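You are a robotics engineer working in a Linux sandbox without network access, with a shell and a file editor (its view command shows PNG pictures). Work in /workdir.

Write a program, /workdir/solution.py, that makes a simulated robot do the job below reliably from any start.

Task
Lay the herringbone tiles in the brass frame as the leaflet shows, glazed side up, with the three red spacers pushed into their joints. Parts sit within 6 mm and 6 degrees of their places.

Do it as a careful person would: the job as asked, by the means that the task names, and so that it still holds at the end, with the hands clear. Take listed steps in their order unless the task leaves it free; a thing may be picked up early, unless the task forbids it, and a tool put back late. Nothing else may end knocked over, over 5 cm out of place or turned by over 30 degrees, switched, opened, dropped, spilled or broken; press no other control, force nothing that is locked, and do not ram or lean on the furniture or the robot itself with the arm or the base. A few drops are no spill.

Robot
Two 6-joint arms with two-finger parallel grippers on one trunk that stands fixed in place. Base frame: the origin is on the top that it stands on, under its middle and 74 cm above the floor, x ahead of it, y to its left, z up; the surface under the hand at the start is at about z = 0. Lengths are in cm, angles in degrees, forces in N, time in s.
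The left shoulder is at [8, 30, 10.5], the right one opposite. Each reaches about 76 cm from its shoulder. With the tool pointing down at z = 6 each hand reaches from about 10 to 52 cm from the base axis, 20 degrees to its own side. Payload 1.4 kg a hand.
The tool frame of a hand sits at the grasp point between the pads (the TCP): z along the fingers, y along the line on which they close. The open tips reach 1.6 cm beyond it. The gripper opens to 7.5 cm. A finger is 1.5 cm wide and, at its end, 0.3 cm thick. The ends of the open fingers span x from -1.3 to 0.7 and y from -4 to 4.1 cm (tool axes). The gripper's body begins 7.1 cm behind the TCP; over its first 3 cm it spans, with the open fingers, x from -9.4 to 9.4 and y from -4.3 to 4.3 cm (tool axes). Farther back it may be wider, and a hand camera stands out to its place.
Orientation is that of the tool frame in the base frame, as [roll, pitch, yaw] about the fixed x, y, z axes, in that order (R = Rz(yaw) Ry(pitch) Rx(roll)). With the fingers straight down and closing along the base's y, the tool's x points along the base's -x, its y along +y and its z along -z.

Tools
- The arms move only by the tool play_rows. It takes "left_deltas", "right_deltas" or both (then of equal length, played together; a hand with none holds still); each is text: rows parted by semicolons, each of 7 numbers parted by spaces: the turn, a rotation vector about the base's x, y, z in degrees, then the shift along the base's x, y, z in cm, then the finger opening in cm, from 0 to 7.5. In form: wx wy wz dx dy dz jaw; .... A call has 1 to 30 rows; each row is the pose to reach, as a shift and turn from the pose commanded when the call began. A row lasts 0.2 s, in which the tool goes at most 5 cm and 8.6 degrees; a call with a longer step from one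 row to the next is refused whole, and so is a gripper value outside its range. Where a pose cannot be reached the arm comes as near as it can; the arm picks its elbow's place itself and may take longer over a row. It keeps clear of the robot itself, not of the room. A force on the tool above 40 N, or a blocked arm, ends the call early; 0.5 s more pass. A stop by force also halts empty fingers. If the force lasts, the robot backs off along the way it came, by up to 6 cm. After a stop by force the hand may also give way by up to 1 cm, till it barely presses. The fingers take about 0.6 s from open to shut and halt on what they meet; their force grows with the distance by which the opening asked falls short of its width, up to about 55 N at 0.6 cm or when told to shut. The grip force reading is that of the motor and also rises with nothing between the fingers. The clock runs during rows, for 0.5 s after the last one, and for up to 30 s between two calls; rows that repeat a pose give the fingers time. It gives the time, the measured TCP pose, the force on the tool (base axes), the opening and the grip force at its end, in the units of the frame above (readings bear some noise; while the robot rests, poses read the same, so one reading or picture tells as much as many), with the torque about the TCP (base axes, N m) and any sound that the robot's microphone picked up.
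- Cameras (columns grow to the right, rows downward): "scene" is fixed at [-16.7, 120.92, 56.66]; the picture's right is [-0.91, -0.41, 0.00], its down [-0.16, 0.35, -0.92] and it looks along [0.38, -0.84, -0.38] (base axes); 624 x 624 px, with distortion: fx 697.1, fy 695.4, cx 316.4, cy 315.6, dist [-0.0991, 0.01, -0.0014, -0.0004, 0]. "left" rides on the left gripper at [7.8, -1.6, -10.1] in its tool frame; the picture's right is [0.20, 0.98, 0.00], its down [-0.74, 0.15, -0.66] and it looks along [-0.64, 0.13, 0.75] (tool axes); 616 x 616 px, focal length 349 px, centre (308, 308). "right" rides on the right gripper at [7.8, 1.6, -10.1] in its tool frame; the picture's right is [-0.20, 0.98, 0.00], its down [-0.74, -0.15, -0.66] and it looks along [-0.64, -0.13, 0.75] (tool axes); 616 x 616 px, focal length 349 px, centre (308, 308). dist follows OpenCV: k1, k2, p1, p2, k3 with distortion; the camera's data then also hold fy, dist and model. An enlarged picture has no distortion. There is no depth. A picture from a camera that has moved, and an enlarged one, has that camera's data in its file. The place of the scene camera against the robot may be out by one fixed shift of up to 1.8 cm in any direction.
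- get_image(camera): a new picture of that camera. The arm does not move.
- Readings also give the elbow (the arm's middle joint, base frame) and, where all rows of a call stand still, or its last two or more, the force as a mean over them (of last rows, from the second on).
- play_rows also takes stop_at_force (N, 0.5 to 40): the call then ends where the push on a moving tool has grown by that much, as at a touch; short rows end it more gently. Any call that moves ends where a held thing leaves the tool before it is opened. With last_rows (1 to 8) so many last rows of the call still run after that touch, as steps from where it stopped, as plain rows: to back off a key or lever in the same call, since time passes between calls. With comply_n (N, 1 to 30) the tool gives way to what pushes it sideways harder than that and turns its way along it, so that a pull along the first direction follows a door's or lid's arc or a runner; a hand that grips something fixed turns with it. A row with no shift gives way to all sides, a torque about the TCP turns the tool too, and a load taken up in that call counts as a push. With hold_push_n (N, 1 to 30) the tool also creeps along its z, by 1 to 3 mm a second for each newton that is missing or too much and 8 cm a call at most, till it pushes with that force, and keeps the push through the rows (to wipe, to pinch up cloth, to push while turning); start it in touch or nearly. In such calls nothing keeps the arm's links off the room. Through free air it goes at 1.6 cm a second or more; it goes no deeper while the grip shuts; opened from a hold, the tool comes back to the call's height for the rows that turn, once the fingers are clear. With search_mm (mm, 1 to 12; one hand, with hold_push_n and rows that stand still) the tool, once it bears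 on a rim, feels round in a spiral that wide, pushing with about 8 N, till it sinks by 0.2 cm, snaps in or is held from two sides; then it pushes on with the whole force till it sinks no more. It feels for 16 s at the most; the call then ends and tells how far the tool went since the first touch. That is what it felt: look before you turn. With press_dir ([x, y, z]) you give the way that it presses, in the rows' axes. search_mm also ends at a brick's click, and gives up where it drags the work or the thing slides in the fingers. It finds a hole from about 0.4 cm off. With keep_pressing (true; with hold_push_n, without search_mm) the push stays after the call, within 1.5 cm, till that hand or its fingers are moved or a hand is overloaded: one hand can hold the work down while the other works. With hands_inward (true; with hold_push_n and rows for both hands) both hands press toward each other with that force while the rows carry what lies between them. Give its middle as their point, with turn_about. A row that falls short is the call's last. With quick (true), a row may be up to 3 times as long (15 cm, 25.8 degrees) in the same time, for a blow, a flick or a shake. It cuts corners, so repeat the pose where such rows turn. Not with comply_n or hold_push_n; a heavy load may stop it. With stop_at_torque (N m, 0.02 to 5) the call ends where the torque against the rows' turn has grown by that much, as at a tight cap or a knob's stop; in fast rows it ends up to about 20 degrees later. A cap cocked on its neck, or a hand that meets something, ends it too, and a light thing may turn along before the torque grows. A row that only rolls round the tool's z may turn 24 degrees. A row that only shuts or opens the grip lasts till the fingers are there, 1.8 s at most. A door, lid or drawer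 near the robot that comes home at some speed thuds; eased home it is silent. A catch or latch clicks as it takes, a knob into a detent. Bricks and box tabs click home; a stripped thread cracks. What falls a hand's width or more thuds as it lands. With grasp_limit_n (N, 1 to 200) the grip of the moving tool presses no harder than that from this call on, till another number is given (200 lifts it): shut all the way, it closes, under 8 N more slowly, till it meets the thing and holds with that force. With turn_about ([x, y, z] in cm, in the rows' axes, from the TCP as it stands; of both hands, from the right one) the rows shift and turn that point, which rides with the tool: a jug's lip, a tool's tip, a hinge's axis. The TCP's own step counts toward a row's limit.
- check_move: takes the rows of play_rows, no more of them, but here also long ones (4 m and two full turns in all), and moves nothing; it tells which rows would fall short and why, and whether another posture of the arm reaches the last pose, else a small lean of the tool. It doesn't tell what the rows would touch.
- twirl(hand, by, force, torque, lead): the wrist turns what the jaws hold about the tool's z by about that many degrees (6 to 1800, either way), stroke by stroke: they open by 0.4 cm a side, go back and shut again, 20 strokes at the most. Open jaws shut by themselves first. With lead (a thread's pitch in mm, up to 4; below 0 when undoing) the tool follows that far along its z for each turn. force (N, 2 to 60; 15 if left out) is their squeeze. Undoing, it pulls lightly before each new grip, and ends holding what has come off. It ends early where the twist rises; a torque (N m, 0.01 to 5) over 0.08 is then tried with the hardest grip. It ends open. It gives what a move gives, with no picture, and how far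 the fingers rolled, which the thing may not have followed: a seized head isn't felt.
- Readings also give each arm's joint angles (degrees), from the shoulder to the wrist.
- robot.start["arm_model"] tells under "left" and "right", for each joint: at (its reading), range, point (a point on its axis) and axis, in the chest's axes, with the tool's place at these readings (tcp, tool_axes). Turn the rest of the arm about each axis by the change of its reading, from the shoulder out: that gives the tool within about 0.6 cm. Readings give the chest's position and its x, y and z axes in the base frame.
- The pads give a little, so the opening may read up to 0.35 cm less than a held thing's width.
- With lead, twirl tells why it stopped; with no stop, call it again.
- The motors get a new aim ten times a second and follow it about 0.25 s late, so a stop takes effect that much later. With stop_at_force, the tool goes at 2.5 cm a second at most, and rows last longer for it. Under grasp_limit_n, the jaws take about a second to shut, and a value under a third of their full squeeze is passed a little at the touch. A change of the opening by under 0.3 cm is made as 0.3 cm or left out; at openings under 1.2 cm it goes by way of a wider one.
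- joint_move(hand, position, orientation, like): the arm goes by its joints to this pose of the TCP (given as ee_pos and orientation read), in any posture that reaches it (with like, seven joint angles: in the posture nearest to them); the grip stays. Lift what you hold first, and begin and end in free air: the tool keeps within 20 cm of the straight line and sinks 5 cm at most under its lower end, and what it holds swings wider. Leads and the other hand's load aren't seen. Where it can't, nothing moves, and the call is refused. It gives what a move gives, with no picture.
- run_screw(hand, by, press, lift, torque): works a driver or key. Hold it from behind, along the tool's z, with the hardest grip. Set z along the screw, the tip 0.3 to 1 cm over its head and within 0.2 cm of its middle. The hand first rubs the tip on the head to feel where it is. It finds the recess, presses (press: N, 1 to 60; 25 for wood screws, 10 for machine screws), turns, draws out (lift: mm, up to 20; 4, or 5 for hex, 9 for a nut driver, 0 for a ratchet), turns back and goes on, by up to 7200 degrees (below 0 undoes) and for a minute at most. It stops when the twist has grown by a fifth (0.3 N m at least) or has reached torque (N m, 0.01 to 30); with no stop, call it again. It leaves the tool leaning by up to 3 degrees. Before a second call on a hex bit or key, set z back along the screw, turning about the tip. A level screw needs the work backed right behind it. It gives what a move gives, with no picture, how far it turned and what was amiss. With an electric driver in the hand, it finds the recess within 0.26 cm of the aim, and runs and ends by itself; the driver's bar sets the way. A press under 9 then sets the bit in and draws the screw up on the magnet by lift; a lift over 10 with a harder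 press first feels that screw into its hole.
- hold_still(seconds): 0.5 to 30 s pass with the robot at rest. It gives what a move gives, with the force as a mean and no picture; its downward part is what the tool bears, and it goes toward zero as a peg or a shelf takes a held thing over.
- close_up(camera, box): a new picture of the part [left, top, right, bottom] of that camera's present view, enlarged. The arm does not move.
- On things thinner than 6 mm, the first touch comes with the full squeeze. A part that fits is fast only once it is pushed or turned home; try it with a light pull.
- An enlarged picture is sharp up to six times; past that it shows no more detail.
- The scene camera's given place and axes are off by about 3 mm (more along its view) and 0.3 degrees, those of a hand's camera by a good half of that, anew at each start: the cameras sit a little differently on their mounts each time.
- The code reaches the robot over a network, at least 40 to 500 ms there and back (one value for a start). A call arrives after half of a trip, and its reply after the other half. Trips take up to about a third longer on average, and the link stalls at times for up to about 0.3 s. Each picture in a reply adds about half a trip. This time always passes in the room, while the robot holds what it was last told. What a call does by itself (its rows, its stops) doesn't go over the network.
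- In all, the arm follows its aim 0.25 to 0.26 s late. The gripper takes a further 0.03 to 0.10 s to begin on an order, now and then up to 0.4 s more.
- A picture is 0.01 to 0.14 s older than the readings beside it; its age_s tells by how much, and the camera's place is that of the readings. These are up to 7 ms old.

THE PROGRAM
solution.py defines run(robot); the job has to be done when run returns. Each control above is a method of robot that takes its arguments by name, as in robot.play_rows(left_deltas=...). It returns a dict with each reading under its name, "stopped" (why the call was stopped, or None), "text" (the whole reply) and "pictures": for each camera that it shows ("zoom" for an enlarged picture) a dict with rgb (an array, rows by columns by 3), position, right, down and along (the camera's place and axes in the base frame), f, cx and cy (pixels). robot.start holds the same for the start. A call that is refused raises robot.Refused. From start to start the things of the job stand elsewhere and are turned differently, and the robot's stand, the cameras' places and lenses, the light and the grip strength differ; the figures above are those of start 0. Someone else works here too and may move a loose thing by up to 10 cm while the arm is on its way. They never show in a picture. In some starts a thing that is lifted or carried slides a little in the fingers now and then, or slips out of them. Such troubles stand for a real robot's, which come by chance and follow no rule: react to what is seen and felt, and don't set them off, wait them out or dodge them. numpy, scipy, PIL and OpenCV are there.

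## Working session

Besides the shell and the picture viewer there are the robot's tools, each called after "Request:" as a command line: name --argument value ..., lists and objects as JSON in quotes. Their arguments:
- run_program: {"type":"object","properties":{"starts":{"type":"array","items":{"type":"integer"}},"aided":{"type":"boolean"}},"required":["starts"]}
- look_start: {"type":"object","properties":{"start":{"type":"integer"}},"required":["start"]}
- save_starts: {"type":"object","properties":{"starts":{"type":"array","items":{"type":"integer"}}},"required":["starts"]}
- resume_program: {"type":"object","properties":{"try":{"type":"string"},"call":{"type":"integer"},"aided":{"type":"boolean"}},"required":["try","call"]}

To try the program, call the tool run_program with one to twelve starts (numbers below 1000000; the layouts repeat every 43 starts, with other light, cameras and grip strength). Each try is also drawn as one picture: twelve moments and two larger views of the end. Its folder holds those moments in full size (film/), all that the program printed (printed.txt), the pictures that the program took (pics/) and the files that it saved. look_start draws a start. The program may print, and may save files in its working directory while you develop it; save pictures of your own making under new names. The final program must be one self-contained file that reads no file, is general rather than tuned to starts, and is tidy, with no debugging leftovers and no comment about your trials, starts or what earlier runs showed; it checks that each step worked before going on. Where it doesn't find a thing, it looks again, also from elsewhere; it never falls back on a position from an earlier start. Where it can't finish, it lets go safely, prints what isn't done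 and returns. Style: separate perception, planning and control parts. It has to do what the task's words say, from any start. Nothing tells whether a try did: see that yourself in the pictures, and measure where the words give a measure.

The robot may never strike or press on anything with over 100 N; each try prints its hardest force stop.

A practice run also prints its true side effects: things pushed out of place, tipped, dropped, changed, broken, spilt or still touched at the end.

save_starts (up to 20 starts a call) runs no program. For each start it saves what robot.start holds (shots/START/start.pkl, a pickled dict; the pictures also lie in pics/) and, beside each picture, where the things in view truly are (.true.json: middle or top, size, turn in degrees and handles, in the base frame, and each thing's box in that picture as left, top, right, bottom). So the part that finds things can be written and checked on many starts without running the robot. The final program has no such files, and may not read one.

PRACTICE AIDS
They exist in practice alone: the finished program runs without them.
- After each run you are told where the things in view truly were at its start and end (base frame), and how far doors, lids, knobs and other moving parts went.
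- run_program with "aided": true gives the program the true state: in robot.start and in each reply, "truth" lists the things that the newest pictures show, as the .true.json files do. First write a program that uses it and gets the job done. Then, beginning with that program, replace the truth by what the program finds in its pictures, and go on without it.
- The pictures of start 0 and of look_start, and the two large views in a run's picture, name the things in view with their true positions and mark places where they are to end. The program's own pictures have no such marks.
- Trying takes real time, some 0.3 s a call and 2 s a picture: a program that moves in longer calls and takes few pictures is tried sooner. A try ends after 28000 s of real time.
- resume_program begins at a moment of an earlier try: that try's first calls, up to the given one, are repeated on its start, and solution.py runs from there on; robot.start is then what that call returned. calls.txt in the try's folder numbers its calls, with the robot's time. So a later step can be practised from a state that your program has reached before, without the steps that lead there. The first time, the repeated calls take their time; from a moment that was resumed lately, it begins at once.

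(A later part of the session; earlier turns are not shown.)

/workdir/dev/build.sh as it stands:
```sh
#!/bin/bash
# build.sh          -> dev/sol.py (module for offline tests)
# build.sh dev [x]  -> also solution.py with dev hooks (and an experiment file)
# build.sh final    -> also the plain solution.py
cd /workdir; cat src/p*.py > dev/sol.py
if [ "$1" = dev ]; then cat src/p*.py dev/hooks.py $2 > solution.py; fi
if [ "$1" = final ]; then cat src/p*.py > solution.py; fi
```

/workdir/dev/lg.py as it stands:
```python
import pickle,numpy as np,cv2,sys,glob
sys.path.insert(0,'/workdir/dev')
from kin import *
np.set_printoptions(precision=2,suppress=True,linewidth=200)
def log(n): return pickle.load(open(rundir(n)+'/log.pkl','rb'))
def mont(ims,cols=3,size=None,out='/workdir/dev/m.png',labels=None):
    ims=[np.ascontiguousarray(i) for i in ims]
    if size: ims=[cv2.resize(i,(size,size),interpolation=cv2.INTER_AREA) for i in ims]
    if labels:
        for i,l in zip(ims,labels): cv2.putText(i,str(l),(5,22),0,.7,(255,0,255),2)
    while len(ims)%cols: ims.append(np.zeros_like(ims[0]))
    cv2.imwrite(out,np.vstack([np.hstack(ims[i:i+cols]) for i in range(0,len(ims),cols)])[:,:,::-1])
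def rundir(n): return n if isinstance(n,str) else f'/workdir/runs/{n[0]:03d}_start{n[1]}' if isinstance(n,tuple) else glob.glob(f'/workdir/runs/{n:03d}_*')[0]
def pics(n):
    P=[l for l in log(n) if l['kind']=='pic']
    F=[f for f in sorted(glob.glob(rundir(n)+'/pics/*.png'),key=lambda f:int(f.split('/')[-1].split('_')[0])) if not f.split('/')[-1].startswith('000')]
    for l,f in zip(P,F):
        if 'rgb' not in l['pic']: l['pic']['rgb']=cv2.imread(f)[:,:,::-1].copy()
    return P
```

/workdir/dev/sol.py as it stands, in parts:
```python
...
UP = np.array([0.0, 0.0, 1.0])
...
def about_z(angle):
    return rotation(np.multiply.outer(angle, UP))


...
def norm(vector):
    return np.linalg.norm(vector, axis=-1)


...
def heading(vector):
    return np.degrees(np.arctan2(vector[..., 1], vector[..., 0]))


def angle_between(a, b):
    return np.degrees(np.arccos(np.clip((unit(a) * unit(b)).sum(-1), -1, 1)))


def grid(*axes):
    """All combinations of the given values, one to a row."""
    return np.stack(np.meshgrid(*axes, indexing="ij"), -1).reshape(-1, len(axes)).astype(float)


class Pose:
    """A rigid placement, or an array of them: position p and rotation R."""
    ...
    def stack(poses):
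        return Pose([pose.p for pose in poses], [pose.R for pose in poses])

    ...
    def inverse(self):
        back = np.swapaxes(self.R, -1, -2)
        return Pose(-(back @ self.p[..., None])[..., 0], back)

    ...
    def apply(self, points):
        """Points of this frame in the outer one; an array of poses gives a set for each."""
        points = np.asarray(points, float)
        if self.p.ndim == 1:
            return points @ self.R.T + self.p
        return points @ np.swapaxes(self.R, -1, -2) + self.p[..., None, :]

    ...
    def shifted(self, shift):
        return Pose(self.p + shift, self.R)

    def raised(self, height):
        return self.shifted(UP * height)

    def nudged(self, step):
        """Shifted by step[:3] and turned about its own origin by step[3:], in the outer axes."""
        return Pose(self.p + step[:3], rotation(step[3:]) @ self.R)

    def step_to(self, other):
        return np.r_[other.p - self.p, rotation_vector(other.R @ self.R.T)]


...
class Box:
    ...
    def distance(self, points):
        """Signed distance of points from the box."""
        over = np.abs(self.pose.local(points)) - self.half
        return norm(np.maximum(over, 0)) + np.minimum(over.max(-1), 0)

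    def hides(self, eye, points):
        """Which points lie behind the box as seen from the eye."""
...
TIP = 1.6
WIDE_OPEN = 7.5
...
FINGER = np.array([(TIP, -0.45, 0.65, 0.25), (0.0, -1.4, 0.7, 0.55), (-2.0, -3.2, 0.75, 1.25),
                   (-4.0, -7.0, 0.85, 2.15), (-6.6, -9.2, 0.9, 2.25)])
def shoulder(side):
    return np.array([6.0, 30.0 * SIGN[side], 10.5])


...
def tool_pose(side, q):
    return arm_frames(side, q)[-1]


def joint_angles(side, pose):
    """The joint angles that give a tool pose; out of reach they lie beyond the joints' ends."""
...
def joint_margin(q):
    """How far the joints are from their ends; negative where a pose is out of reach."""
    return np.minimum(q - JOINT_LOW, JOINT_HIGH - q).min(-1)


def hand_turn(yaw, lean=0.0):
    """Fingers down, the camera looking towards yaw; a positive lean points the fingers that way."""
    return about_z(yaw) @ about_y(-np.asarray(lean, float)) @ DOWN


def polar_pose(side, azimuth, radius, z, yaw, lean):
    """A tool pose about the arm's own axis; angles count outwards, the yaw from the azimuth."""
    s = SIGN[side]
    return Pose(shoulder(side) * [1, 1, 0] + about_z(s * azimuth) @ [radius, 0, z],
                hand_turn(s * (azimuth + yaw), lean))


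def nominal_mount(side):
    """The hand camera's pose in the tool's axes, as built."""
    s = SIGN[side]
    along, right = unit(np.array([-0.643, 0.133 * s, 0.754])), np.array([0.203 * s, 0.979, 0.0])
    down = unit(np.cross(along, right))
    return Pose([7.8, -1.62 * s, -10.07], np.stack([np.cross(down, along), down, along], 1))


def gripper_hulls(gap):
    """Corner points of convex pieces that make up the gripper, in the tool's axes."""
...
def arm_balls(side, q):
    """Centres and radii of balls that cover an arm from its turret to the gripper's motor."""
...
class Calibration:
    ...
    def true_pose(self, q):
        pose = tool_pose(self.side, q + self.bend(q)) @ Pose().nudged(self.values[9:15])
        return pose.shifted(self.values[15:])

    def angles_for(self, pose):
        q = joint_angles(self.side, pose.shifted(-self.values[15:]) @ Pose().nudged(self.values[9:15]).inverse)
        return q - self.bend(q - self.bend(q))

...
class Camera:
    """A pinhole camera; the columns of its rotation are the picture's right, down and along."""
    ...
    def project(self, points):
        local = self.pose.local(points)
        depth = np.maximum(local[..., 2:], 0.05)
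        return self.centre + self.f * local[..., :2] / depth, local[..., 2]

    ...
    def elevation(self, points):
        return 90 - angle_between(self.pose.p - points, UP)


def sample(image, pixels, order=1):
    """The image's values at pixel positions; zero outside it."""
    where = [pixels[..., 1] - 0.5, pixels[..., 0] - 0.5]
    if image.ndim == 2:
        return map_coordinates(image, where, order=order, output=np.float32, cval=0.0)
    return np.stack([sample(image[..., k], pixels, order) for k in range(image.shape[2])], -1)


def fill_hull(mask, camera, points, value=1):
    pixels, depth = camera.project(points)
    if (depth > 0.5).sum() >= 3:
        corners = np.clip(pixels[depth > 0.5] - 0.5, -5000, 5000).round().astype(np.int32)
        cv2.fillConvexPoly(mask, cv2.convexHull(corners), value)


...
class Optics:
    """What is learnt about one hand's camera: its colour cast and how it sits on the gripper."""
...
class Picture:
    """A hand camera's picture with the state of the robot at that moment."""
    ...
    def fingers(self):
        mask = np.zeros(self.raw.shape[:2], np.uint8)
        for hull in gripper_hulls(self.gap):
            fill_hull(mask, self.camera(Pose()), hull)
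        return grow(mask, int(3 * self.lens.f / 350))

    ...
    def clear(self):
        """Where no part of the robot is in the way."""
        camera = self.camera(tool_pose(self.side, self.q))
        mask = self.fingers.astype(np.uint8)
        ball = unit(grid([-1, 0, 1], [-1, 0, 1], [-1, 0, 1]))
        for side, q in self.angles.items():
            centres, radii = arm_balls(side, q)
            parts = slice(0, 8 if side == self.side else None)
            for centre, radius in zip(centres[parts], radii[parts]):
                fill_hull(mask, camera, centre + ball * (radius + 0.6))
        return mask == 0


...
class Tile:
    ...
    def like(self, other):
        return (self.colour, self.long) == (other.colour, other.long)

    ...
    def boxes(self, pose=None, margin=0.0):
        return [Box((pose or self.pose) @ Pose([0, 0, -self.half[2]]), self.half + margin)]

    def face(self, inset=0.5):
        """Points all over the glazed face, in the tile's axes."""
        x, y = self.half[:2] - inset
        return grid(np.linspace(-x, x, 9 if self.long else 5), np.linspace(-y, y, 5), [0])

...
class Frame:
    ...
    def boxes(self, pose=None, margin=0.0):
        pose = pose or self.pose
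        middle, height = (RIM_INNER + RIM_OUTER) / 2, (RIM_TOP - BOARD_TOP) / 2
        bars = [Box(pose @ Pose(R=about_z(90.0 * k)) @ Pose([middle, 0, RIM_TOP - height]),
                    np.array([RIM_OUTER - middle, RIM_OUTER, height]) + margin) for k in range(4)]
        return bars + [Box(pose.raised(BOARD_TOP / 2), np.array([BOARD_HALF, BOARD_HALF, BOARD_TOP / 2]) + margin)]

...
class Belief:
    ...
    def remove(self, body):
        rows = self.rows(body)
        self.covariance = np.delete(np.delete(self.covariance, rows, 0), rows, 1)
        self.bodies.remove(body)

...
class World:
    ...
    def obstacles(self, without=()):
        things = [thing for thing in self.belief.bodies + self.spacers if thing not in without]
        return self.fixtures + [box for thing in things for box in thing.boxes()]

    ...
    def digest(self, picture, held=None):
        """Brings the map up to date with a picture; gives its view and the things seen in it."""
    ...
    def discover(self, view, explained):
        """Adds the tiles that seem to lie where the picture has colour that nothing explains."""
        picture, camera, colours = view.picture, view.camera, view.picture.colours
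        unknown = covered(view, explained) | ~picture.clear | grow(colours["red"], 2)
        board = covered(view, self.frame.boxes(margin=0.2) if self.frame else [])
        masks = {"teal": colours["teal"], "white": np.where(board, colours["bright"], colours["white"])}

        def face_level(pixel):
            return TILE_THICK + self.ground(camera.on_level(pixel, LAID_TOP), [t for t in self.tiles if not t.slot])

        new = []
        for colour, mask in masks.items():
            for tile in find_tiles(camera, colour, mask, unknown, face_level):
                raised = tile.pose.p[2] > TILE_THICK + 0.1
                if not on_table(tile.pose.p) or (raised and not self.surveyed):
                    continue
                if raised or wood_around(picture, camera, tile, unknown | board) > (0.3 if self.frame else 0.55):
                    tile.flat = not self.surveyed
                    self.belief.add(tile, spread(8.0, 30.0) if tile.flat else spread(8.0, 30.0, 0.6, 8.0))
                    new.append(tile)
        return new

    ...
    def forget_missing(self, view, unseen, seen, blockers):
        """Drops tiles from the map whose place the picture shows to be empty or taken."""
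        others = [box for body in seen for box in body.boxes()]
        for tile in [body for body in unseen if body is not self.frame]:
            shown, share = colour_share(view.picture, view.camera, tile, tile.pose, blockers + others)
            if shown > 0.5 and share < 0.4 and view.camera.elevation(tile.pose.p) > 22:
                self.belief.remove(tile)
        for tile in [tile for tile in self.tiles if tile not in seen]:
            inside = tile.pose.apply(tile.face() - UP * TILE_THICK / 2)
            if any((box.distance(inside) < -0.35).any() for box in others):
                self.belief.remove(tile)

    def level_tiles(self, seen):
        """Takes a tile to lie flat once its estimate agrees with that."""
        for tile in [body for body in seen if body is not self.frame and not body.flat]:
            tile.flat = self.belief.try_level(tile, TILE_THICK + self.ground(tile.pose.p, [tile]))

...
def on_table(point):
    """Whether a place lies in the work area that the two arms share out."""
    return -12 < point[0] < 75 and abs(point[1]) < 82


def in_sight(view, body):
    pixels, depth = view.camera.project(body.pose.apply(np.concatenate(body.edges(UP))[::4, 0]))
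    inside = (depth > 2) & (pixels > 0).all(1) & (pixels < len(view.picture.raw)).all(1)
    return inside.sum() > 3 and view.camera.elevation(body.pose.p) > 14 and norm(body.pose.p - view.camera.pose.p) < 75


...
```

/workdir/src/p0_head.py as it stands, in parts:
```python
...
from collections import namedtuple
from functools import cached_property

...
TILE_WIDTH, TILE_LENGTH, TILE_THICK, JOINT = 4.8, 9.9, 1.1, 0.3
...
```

View /workdir/dev/m.png

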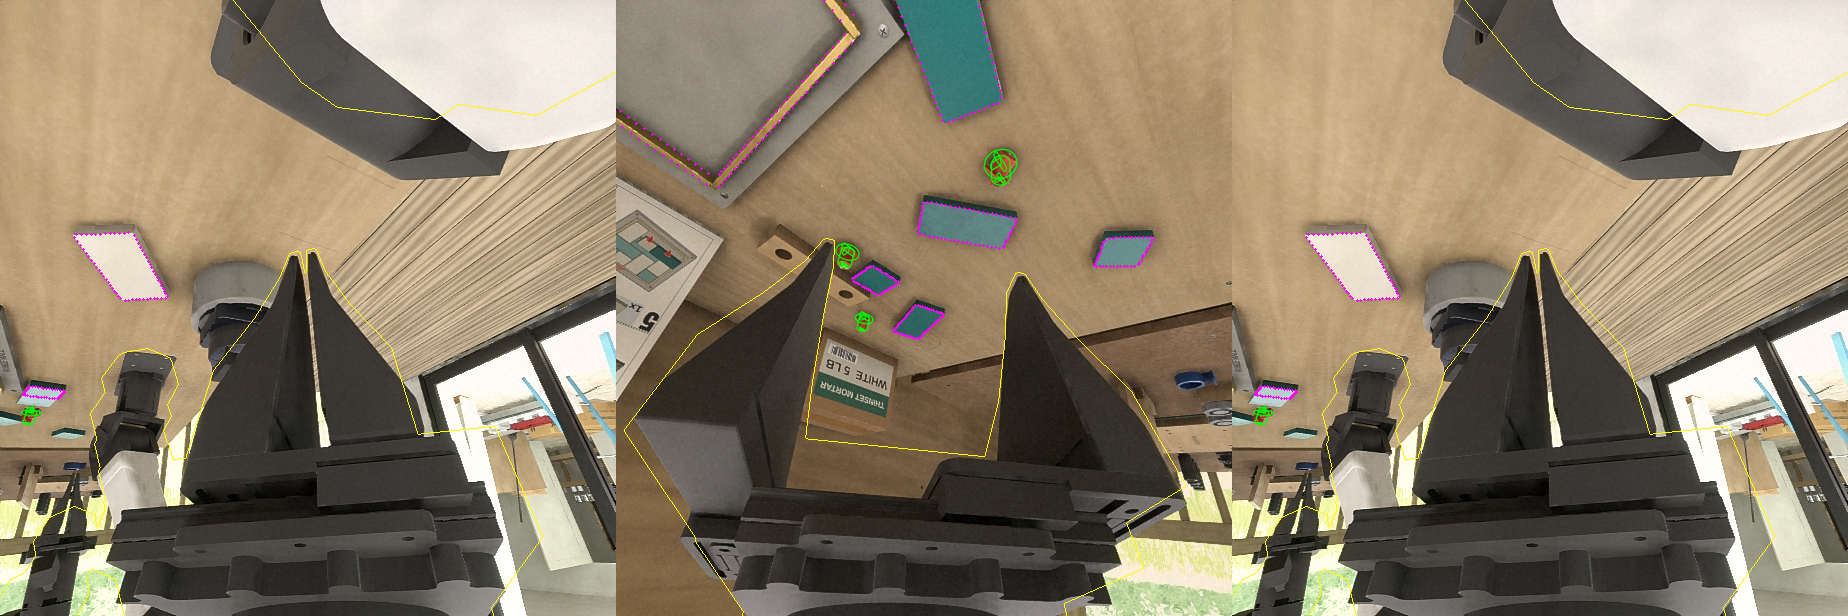

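```bash
cd /workdir; cat > dev/ed.py <<'E'
import glob
def sub(f,a,b,n=1):
    f=glob.glob('/workdir/src/p%s_*.py'%f)[0] if isinstance(f,int) else f
    s=open(f).read(); assert s.count(a)>=1,('not found',f,a[:60]); assert n!=1 or s.count(a)==1,('ambiguous',f,a[:60]); open(f,'w').write(s.replace(a,b))
def cut(f,a,b,new):
    """replace from the start of a up to (not including) b"""
    f=glob.glob('/workdir/src/p%s_*.py'%f)[0] if isinstance(f,int) else f
    s=open(f).read(); assert s.count(a)==1,('a',s.count(a),a); i=s.index(a); j=s.index(b,i+1) if b else len(s); open(f,'w').write(s[:i]+new+s[j:])
E
cd dev; python - <<'E'
from ed import *
sub(5,'''                if not on_table(tile.pose.p) or (raised and not self.surveyed):
                    continue
''','''                if not on_table(tile.pose.p) or (raised and not self.surveyed):
                    continue
                if not plain_view(camera, tile.pose.p) and any(
                        old.sightings > 1 and not old.like(tile) and overlap(old, tile) for old in self.tiles):
                    continue
''')
cut(5,'''            if shown > 0.5 and share < 0.4''','''    def level_tiles''','''            if shown > 0.5 and share < 0.4 and plain_view(view.camera, tile.pose.p):
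                self.belief.remove(tile)
        for tile in [tile for tile in self.tiles if tile not in seen]:
            if any(overlap(tile, other) for other in seen if other is not self.frame):
                self.belief.remove(tile)

''')
sub(5,'''def in_sight(''','''def plain_view(camera, point):
    """Whether a place is seen near and steeply enough that glare doesn't change its colour."""
    return camera.elevation(point) > 27 and norm(point - camera.pose.p) < 50


def overlap(tile, other):
    return (other.boxes()[0].distance(tile.pose.apply(tile.face() - UP * TILE_THICK / 2)) < -0.3).any()


def in_sight(''')
sub(2,'''                fill_hull(mask, camera, centre + ball * (radius + 0.6))
''','''                fill_hull(mask, camera, centre + ball * (radius + (0.6 if side != self.side else 1.5)))
            for hull in gripper_hulls(WIDE_OPEN) * (side != self.side):
                fill_hull(mask, camera, tool_pose(side, q).apply(hull))
''')
E
cd ..; cat > src/p6_clearance.py <<'E'

# ======================================================================================
# Planning: keeping clear, ways and viewpoints
# ======================================================================================

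ROBOT_BOXES = [Box(Pose([-1.0, 0, 20]), (5.8, 5.0, 20))] + [
    Box(Pose(shoulder(side) * [1, 1, 0] + [0, 0, half[2]]), half)
    for side in SIGN for half in ((4.0, 10.3, 0.5), (4.0, 4.0, 4.0))]
LEAST_JOINT_MARGIN = 2.5
HOVER = 4.5


@lru_cache
def gripper_probes(side, gap):
    """Points on the gripper and its camera, in the tool's axes, and the room that each needs."""
    points = []
    for z in (TIP, 1.3, 1.0, 0.6, 0.1, -0.6, -1.4, -2.4, -3.6, -5.0, -6.6):
        low, high, thick = (np.interp(-z, -FINGER[:, 0], FINGER[:, k]) for k in (1, 2, 3))
        sides = [gap / 2 + thick] + [gap / 2] * (z > -1)
        points.append(grid(np.linspace(low, high, 4 if z > -3 else 6), sides + [-y for y in sides], [z]))
    points.append(grid(np.linspace(-9.4, 1.2, 6), np.linspace(-4.3, 4.3, 5), [-7.1, -10.1]))
    points.append(nominal_mount(side).apply(grid([-2.1, 0, 2.1], [-2.1, 0, 2.1], [0, -2.4])))
    points = np.vstack(points)
    return points, np.interp(-points[:, 2], [-1.0, 0, 3, 7], [0.12, 0.15, 0.4, 0.7])


class Room:
    """The free space for one arm: its calibration and what stands in its way."""

    def __init__(self, side, world, angles, without=()):
        self.side, self.calibration = side, world.belief.calibration[side]
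        self.boxes = world.obstacles(without) + ROBOT_BOXES
        other = next(name for name in SIGN if name != side)
        hand = Box(tool_pose(other, angles[other]) @ Pose([0.3, 0, -6.0]), (10.5, 5.0, 8.0))
        self.other_arm = [hand] + [Box(Pose(centre), [0.8 * radius] * 3)
                                   for centre, radius in zip(*arm_balls(other, angles[other]))]

    def margin(self, poses):
        return joint_margin(self.calibration.angles_for(poses))

    def clearance(self, poses, gap, load=None, with_other_arm=False):
        """The room to spare, at each of an array of tool poses; negative where something touches."""
        probes, needs = gripper_probes(self.side, gap)
        centres, radii = arm_balls(self.side, self.calibration.angles_for(poses))
        hand = poses.apply(probes)
        folded = (norm(hand[:, -80:, None] - centres[:, None, :8]) - radii[:8]).min((1, 2))
        points = np.concatenate([hand, centres[:, 4:]] + ([] if load is None else [poses.apply(load)]), 1)
        needs = np.r_[needs, radii[4:] + 0.5, np.zeros(points.shape[1] - len(needs) - len(radii) + 4)]
        spare = np.minimum((points[..., 2] - needs).min(1), folded + 0.5)
        low, high = (points - needs[:, None]).min(1), (points + needs[:, None]).max(1)
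        for box in self.boxes + self.other_arm * with_other_arm:
            corners = box.corners
            near = ((low < corners.max(0) + 3) & (high > corners.min(0) - 3)).all(1)
            if near.any():
                spare[near] = np.minimum(spare[near], (box.distance(points[near]) - needs).min(1))
        return np.minimum(spare, 3.0)

    def column_clearance(self, pose, gap):
        """The room to spare on the way straight down to a pose."""
        return self.clearance(pose.shifted(UP * np.array([[0], [0.7], [1.5], [3], [HOVER]])), gap).min()

    def route(self, start, goal, gap, load=None):
        """Joint readings along a clear way from a posture to a tool pose, or None."""
        end = self.calibration.angles_for(goal)
        if joint_margin(end) < 0.5:
            return None
        ends = self.clearance(self.calibration.true_pose(np.array([start, end])), gap, load, True)
        wanted, best = min(1.2, ends.min() - 0.15), (-0.3, None)
        for stops in self.detours(start, end):
            if joint_margin(np.array(stops[1:])).min() < 0.5:
                continue
            way = np.vstack([sweep(self.side, a, b) for a, b in zip(stops, stops[1:])])
            spare = self.clearance(self.calibration.true_pose(way), gap, load, True).min()
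            if spare >= wanted:
                return way
            best = max(best, (spare, way), key=lambda rated: rated[0])
        return best[1]

    def detours(self, start, end):
        def lifted(q, height):
            return joint_angles(self.side, tool_pose(self.side, q).raised(height))

        def tucked(q, radius=24):
            return np.r_[q[0], joint_angles(self.side, polar_pose(self.side, 0, radius, 16, 0, 10))[1:5], q[5]]

        yield [start, end]
        for first, last in ((3, 0), (0, 3), (3, 3), (7, 7)):
            yield [start, lifted(start, first), lifted(end, last), end]
        for height, radius in ((0, 24), (3, 24), (3, 32), (3, 17)):
            up, over = lifted(start, height), lifted(end, height)
            yield [start, up, tucked(start, radius), over, end]
            yield [start, up, tucked(end, radius), over, end]
            yield [start, up, tucked(start, radius), tucked(end, radius), over, end]


def sweep(side, start, end):
    """Postures between two, in which the tool's height and reach change evenly."""
    first, last = tool_pose(side, start), tool_pose(side, end)
    count = int(max(np.abs(end - start).max() / 3, norm(last.p - first.p) / 1.5)) + 1
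    share = np.linspace(0, 1, count + 1)[1:, None]
    plain = start + share * (end - start)
    turret = about_z(-SIGN[side] * np.r_[start[0], plain[:, 0]])
    a, b = (first.p - shoulder(side)) @ turret[0], (last.p - shoulder(side)) @ turret[-1]
    places = shoulder(side) + (turret[1:] @ (a + share * (b - a))[..., None])[..., 0]
    even = joint_angles(side, Pose(places, tool_pose(side, plain).R))
    return even if joint_margin(even).min() > 0.5 and np.abs(even - plain).max() < 40 else plain


@lru_cache
def open_view(side):
    """A hand's camera in the tool's axes, and where its picture shows past the open fingers."""
    camera, mask = Camera(nominal_mount(side), 35.0, (31, 31)), np.zeros((62, 62), np.uint8)
    for hull in gripper_hulls(WIDE_OPEN):
        fill_hull(mask, camera, hull)
    mask[[0, 1, -2, -1]], mask[:, [0, 1, -2, -1]] = 1, 1
    return camera, (mask == 0).astype(np.uint8)


def viewpoints(rooms, points, avoid=(), favourite=None):
    """Arms and tool poses, best first, from which points show; avoid lists camera places tried."""
    middle, options = points.mean(0), []
    for side, room in rooms.items():
        ahead, z, yaw, lean = grid([-22, -14, -8, -3, 1, 4, 7], [6.5, 10, 14], np.arange(-105, 106, 35), [0, 15, 30]).T
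        turned = heading(middle - shoulder(side)) + yaw
        places = middle + about_z(turned)[:, :, 0] * ahead[:, None] + UP * (z + 0.1 * lean)[:, None]
        poses = Pose(places, hand_turn(turned, lean))
        camera, shown = open_view(side)
        pixels, depth = camera.project(poses.inverse.apply(points))
        eyes = (poses @ camera.pose).p
        cost = (norm(eyes - middle) / 10 + np.maximum(angle_between(eyes - middle, UP) - 30, 0) / 14 + np.abs(yaw) / 200
                + 4 * (1 - (sample(shown, pixels, 0) * (depth > 3)).mean(1)) + 0.8 * (side != favourite)
                + sum(3 * np.exp(-(angle_between(eyes - middle, eye - middle) / 25) ** 2) for eye in avoid))
        options += [(cost[k], side, poses[k], eyes[k]) for k in np.flatnonzero(room.margin(poses) > 5)]
    for _, side, pose, eye in sorted(options, key=lambda option: option[0]):
        tall = [box for box in rooms[side].boxes if box.corners[:, 2].max() > 6]
        if (not any(box.hides(eye, points).mean() > 0.3 for box in tall)
                and rooms[side].clearance(Pose.stack([pose]), WIDE_OPEN)[0] > 1.5):
            yield side, pose
E
cat > src/p8_control.py <<'E'

# ======================================================================================
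# Control
# ======================================================================================

class Setback(Exception):
    """A step that didn't work out; the job looks again and plans anew."""


class Arm:
    """One arm. Poses given to it are true ones; it steers by the difference from its readings."""
    ROW_SHIFT, ROW_TURN = 3.6, 7.0

    def __init__(self, robot, side, world):
        self.robot, self.side, self.world = robot, side, world
        self.optics = Optics(side)
        self.jaw, self.held, self.parked = WIDE_OPEN, None, False
        self.residual = np.zeros(6)
        self.read(robot.start)

    def read(self, reply):
        turn = Rotation.from_euler("xyz", reply[f"{self.side}_orientation"], degrees=True).as_matrix()
        self.reading = Pose(reply[f"{self.side}_ee_pos"], turn)
        self.q = joint_angles(self.side, self.reading)
        self.gap = reply[f"{self.side}_finger_gap"]
        self.force = np.array(reply[f"{self.side}_wrist_force"])

    @property
    def calibration(self):
        return self.world.belief.calibration[self.side]

    @property
    def tool(self):
        """The true pose of the tool, as the readings and the last picture tell it."""
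        return self.calibration.true_pose(self.q).nudged(self.residual)

    def seen_at(self, tool):
        self.residual = self.calibration.true_pose(self.q).step_to(tool)

    def play(self, steps, jaw=None, **options):
        """Plays steps from the present pose; gives the reason if the robot stopped early."""
        self.jaw, self.parked = self.jaw if jaw is None else jaw, False
        rows = "; ".join(" ".join(f"{value:.3f}" for value in (*step[3:], *step[:3], self.jaw)) for step in steps)
        reply = self.robot.play_rows(**{f"{self.side}_deltas": rows}, **options)
        self.read(reply)
        return reply["stopped"]

    def follow(self, way, jaw=None, pace=1.0):
        """Goes along joint readings, setting off and arriving gently."""
        poses = tool_pose(self.side, np.vstack([self.q, way]))
        lengths = [max(norm(step[:3]) / self.ROW_SHIFT, norm(step[3:]) / self.ROW_TURN, 1e-6)
                   for step in (poses[k].step_to(poses[k + 1]) for k in range(len(way)))]
        marks = np.r_[0, np.cumsum(lengths)] / pace
        speeds = np.ones(int(np.ceil(marks[-1] + 1.0)))
        speeds[[0, -1]] = 0.5
        times = np.cumsum(speeds) / speeds.sum() * marks[-1]
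        postures = np.stack([np.interp(times, marks, joint) for joint in np.vstack([self.q, way]).T], 1)
        for part in np.array_split(postures, -(-len(postures) // 30)):
            stopped = self.play([self.reading.step_to(pose) for pose in tool_pose(self.side, part)], jaw)
            if stopped or norm(self.reading.p - tool_pose(self.side, part[-1]).p) > 2.5:
                raise Setback(f"the {self.side} arm stopped on its way ({stopped})")

    def glide(self, target, jaw=None, pace=1.0, **options):
        """Goes straight to a pose; gives the reason if the robot stopped early."""
        aim = tool_pose(self.side, self.calibration.angles_for(target.nudged(-self.residual)))
        step = self.reading.step_to(aim)
        count = min(int(max(norm(step[:3]) / 1.5, norm(step[3:]) / 5) / pace) + 1, 30)
        return self.play(np.linspace(0, 1, count + 1)[1:, None] * step, jaw, **options)

    def error(self, target):
        """How far the fingertips are from where a pose has them, and the turn that is missing."""
        step = self.tool.step_to(target)
        return target.apply(UP * TIP) - self.tool.apply(UP * TIP), step[3:]

    def settle(self, target, tolerance=0.05, tries=4):
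        """Works against the joints' friction till the tool is at a pose."""
        for _ in range(tries):
            shift, turn = self.error(target)
            if norm(shift) < tolerance and norm(turn) < 8 * tolerance:
                break
            if stopped := self.glide(target):
                raise Setback(f"the {self.side} arm stopped ({stopped})")

    def set_jaw(self, jaw):
        self.play([np.zeros(6)], jaw)


class Rig:
    """The robot as a whole: moves that keep clear of things, and pictures that go into the map."""
    PARK = (60, 11, 15, 25, 10)

    def __init__(self, robot, world):
        self.robot, self.world = robot, world
        self.arms = {side: Arm(robot, side, world) for side in SIGN}

    @property
    def angles(self):
        return {side: arm.q for side, arm in self.arms.items()}

    def room(self, side, without=()):
        return Room(side, self.world, self.angles, without)

    def rooms(self, without=()):
        return {side: self.room(side, without) for side in SIGN}

    def travel(self, arm, target, jaw=None):
        """Takes an arm to a pose in free air, with the other one out of the way."""
        for other in self.arms.values():
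            if other is not arm:
                self.park(other)
        self.move(arm, target, jaw)

    def move(self, arm, target, jaw=None):
        load = np.vstack([box.corners for box in arm.held.boxes()]) if arm.held else None
        way = self.room(arm.side).route(arm.q, target, round(arm.gap, 1) if arm.held else WIDE_OPEN, load)
        if way is None:
            raise Setback(f"no clear way for the {arm.side} arm")
        if np.abs(way[-1] - arm.q).max() > 12:
            arm.residual = np.zeros(6)
        arm.follow(way, jaw, 0.75 if arm.held else 1.0)

    def park(self, arm):
        if not arm.parked:
            self.move(arm, arm.calibration.true_pose(joint_angles(arm.side, polar_pose(arm.side, *self.PARK))))
            arm.parked = True

    def picture(self, arm):
        data = self.robot.get_image(camera=arm.side)["pictures"][arm.side]
        return Picture(data, arm.optics, self.angles, arm.gap)

    def enlarged(self, arm, camera, point, half):
        """An enlarged picture of the surroundings, half cm each way, of a point."""
        centre, depth = camera.project(point)
        size = 2 * camera.centre.mean()
        reach = np.clip(half * camera.f / depth, size / 12, size / 3)
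        centre = np.clip(centre, reach, size - reach)
        box = [int(value) for value in (*(centre - reach), *(centre + reach))]
        data = self.robot.close_up(camera=arm.side, box=box)["pictures"]["zoom"]
        return Picture(data, arm.optics, self.angles, arm.gap)

    def look(self, arm, picture=None):
        """Takes a picture into the map; gives its view and the things seen in it."""
        view, seen = self.world.digest(picture or self.picture(arm), arm.held)
        arm.seen_at(view.tool)
        return view, seen
E
sed -i 's/from functools import cached_property/from functools import cached_property, lru_cache/' src/p0_head.py; cd dev; ./build.sh; python - <<'E'
import lg
P=lg.pics(6); a,b=[l['pic'] for l in P if l['tag'] in('spA0','spAz0')]
for k in ('position','right','down','along','f','cx','cy'): print(k,a[k],b[k])
E
```

```text
position [11.39 45.88 14.75] [11.39 45.88 14.75]
right [-0.2   0.98  0.01] [-0.2   0.98  0.01]
down [0.74 0.15 0.65] [0.74 0.15 0.65]
along [ 0.64  0.14 -0.76] [ 0.64  0.14 -0.76]
f 348.6 1342.2
cx 308.0 354.2
cy 308.0 419.6
```

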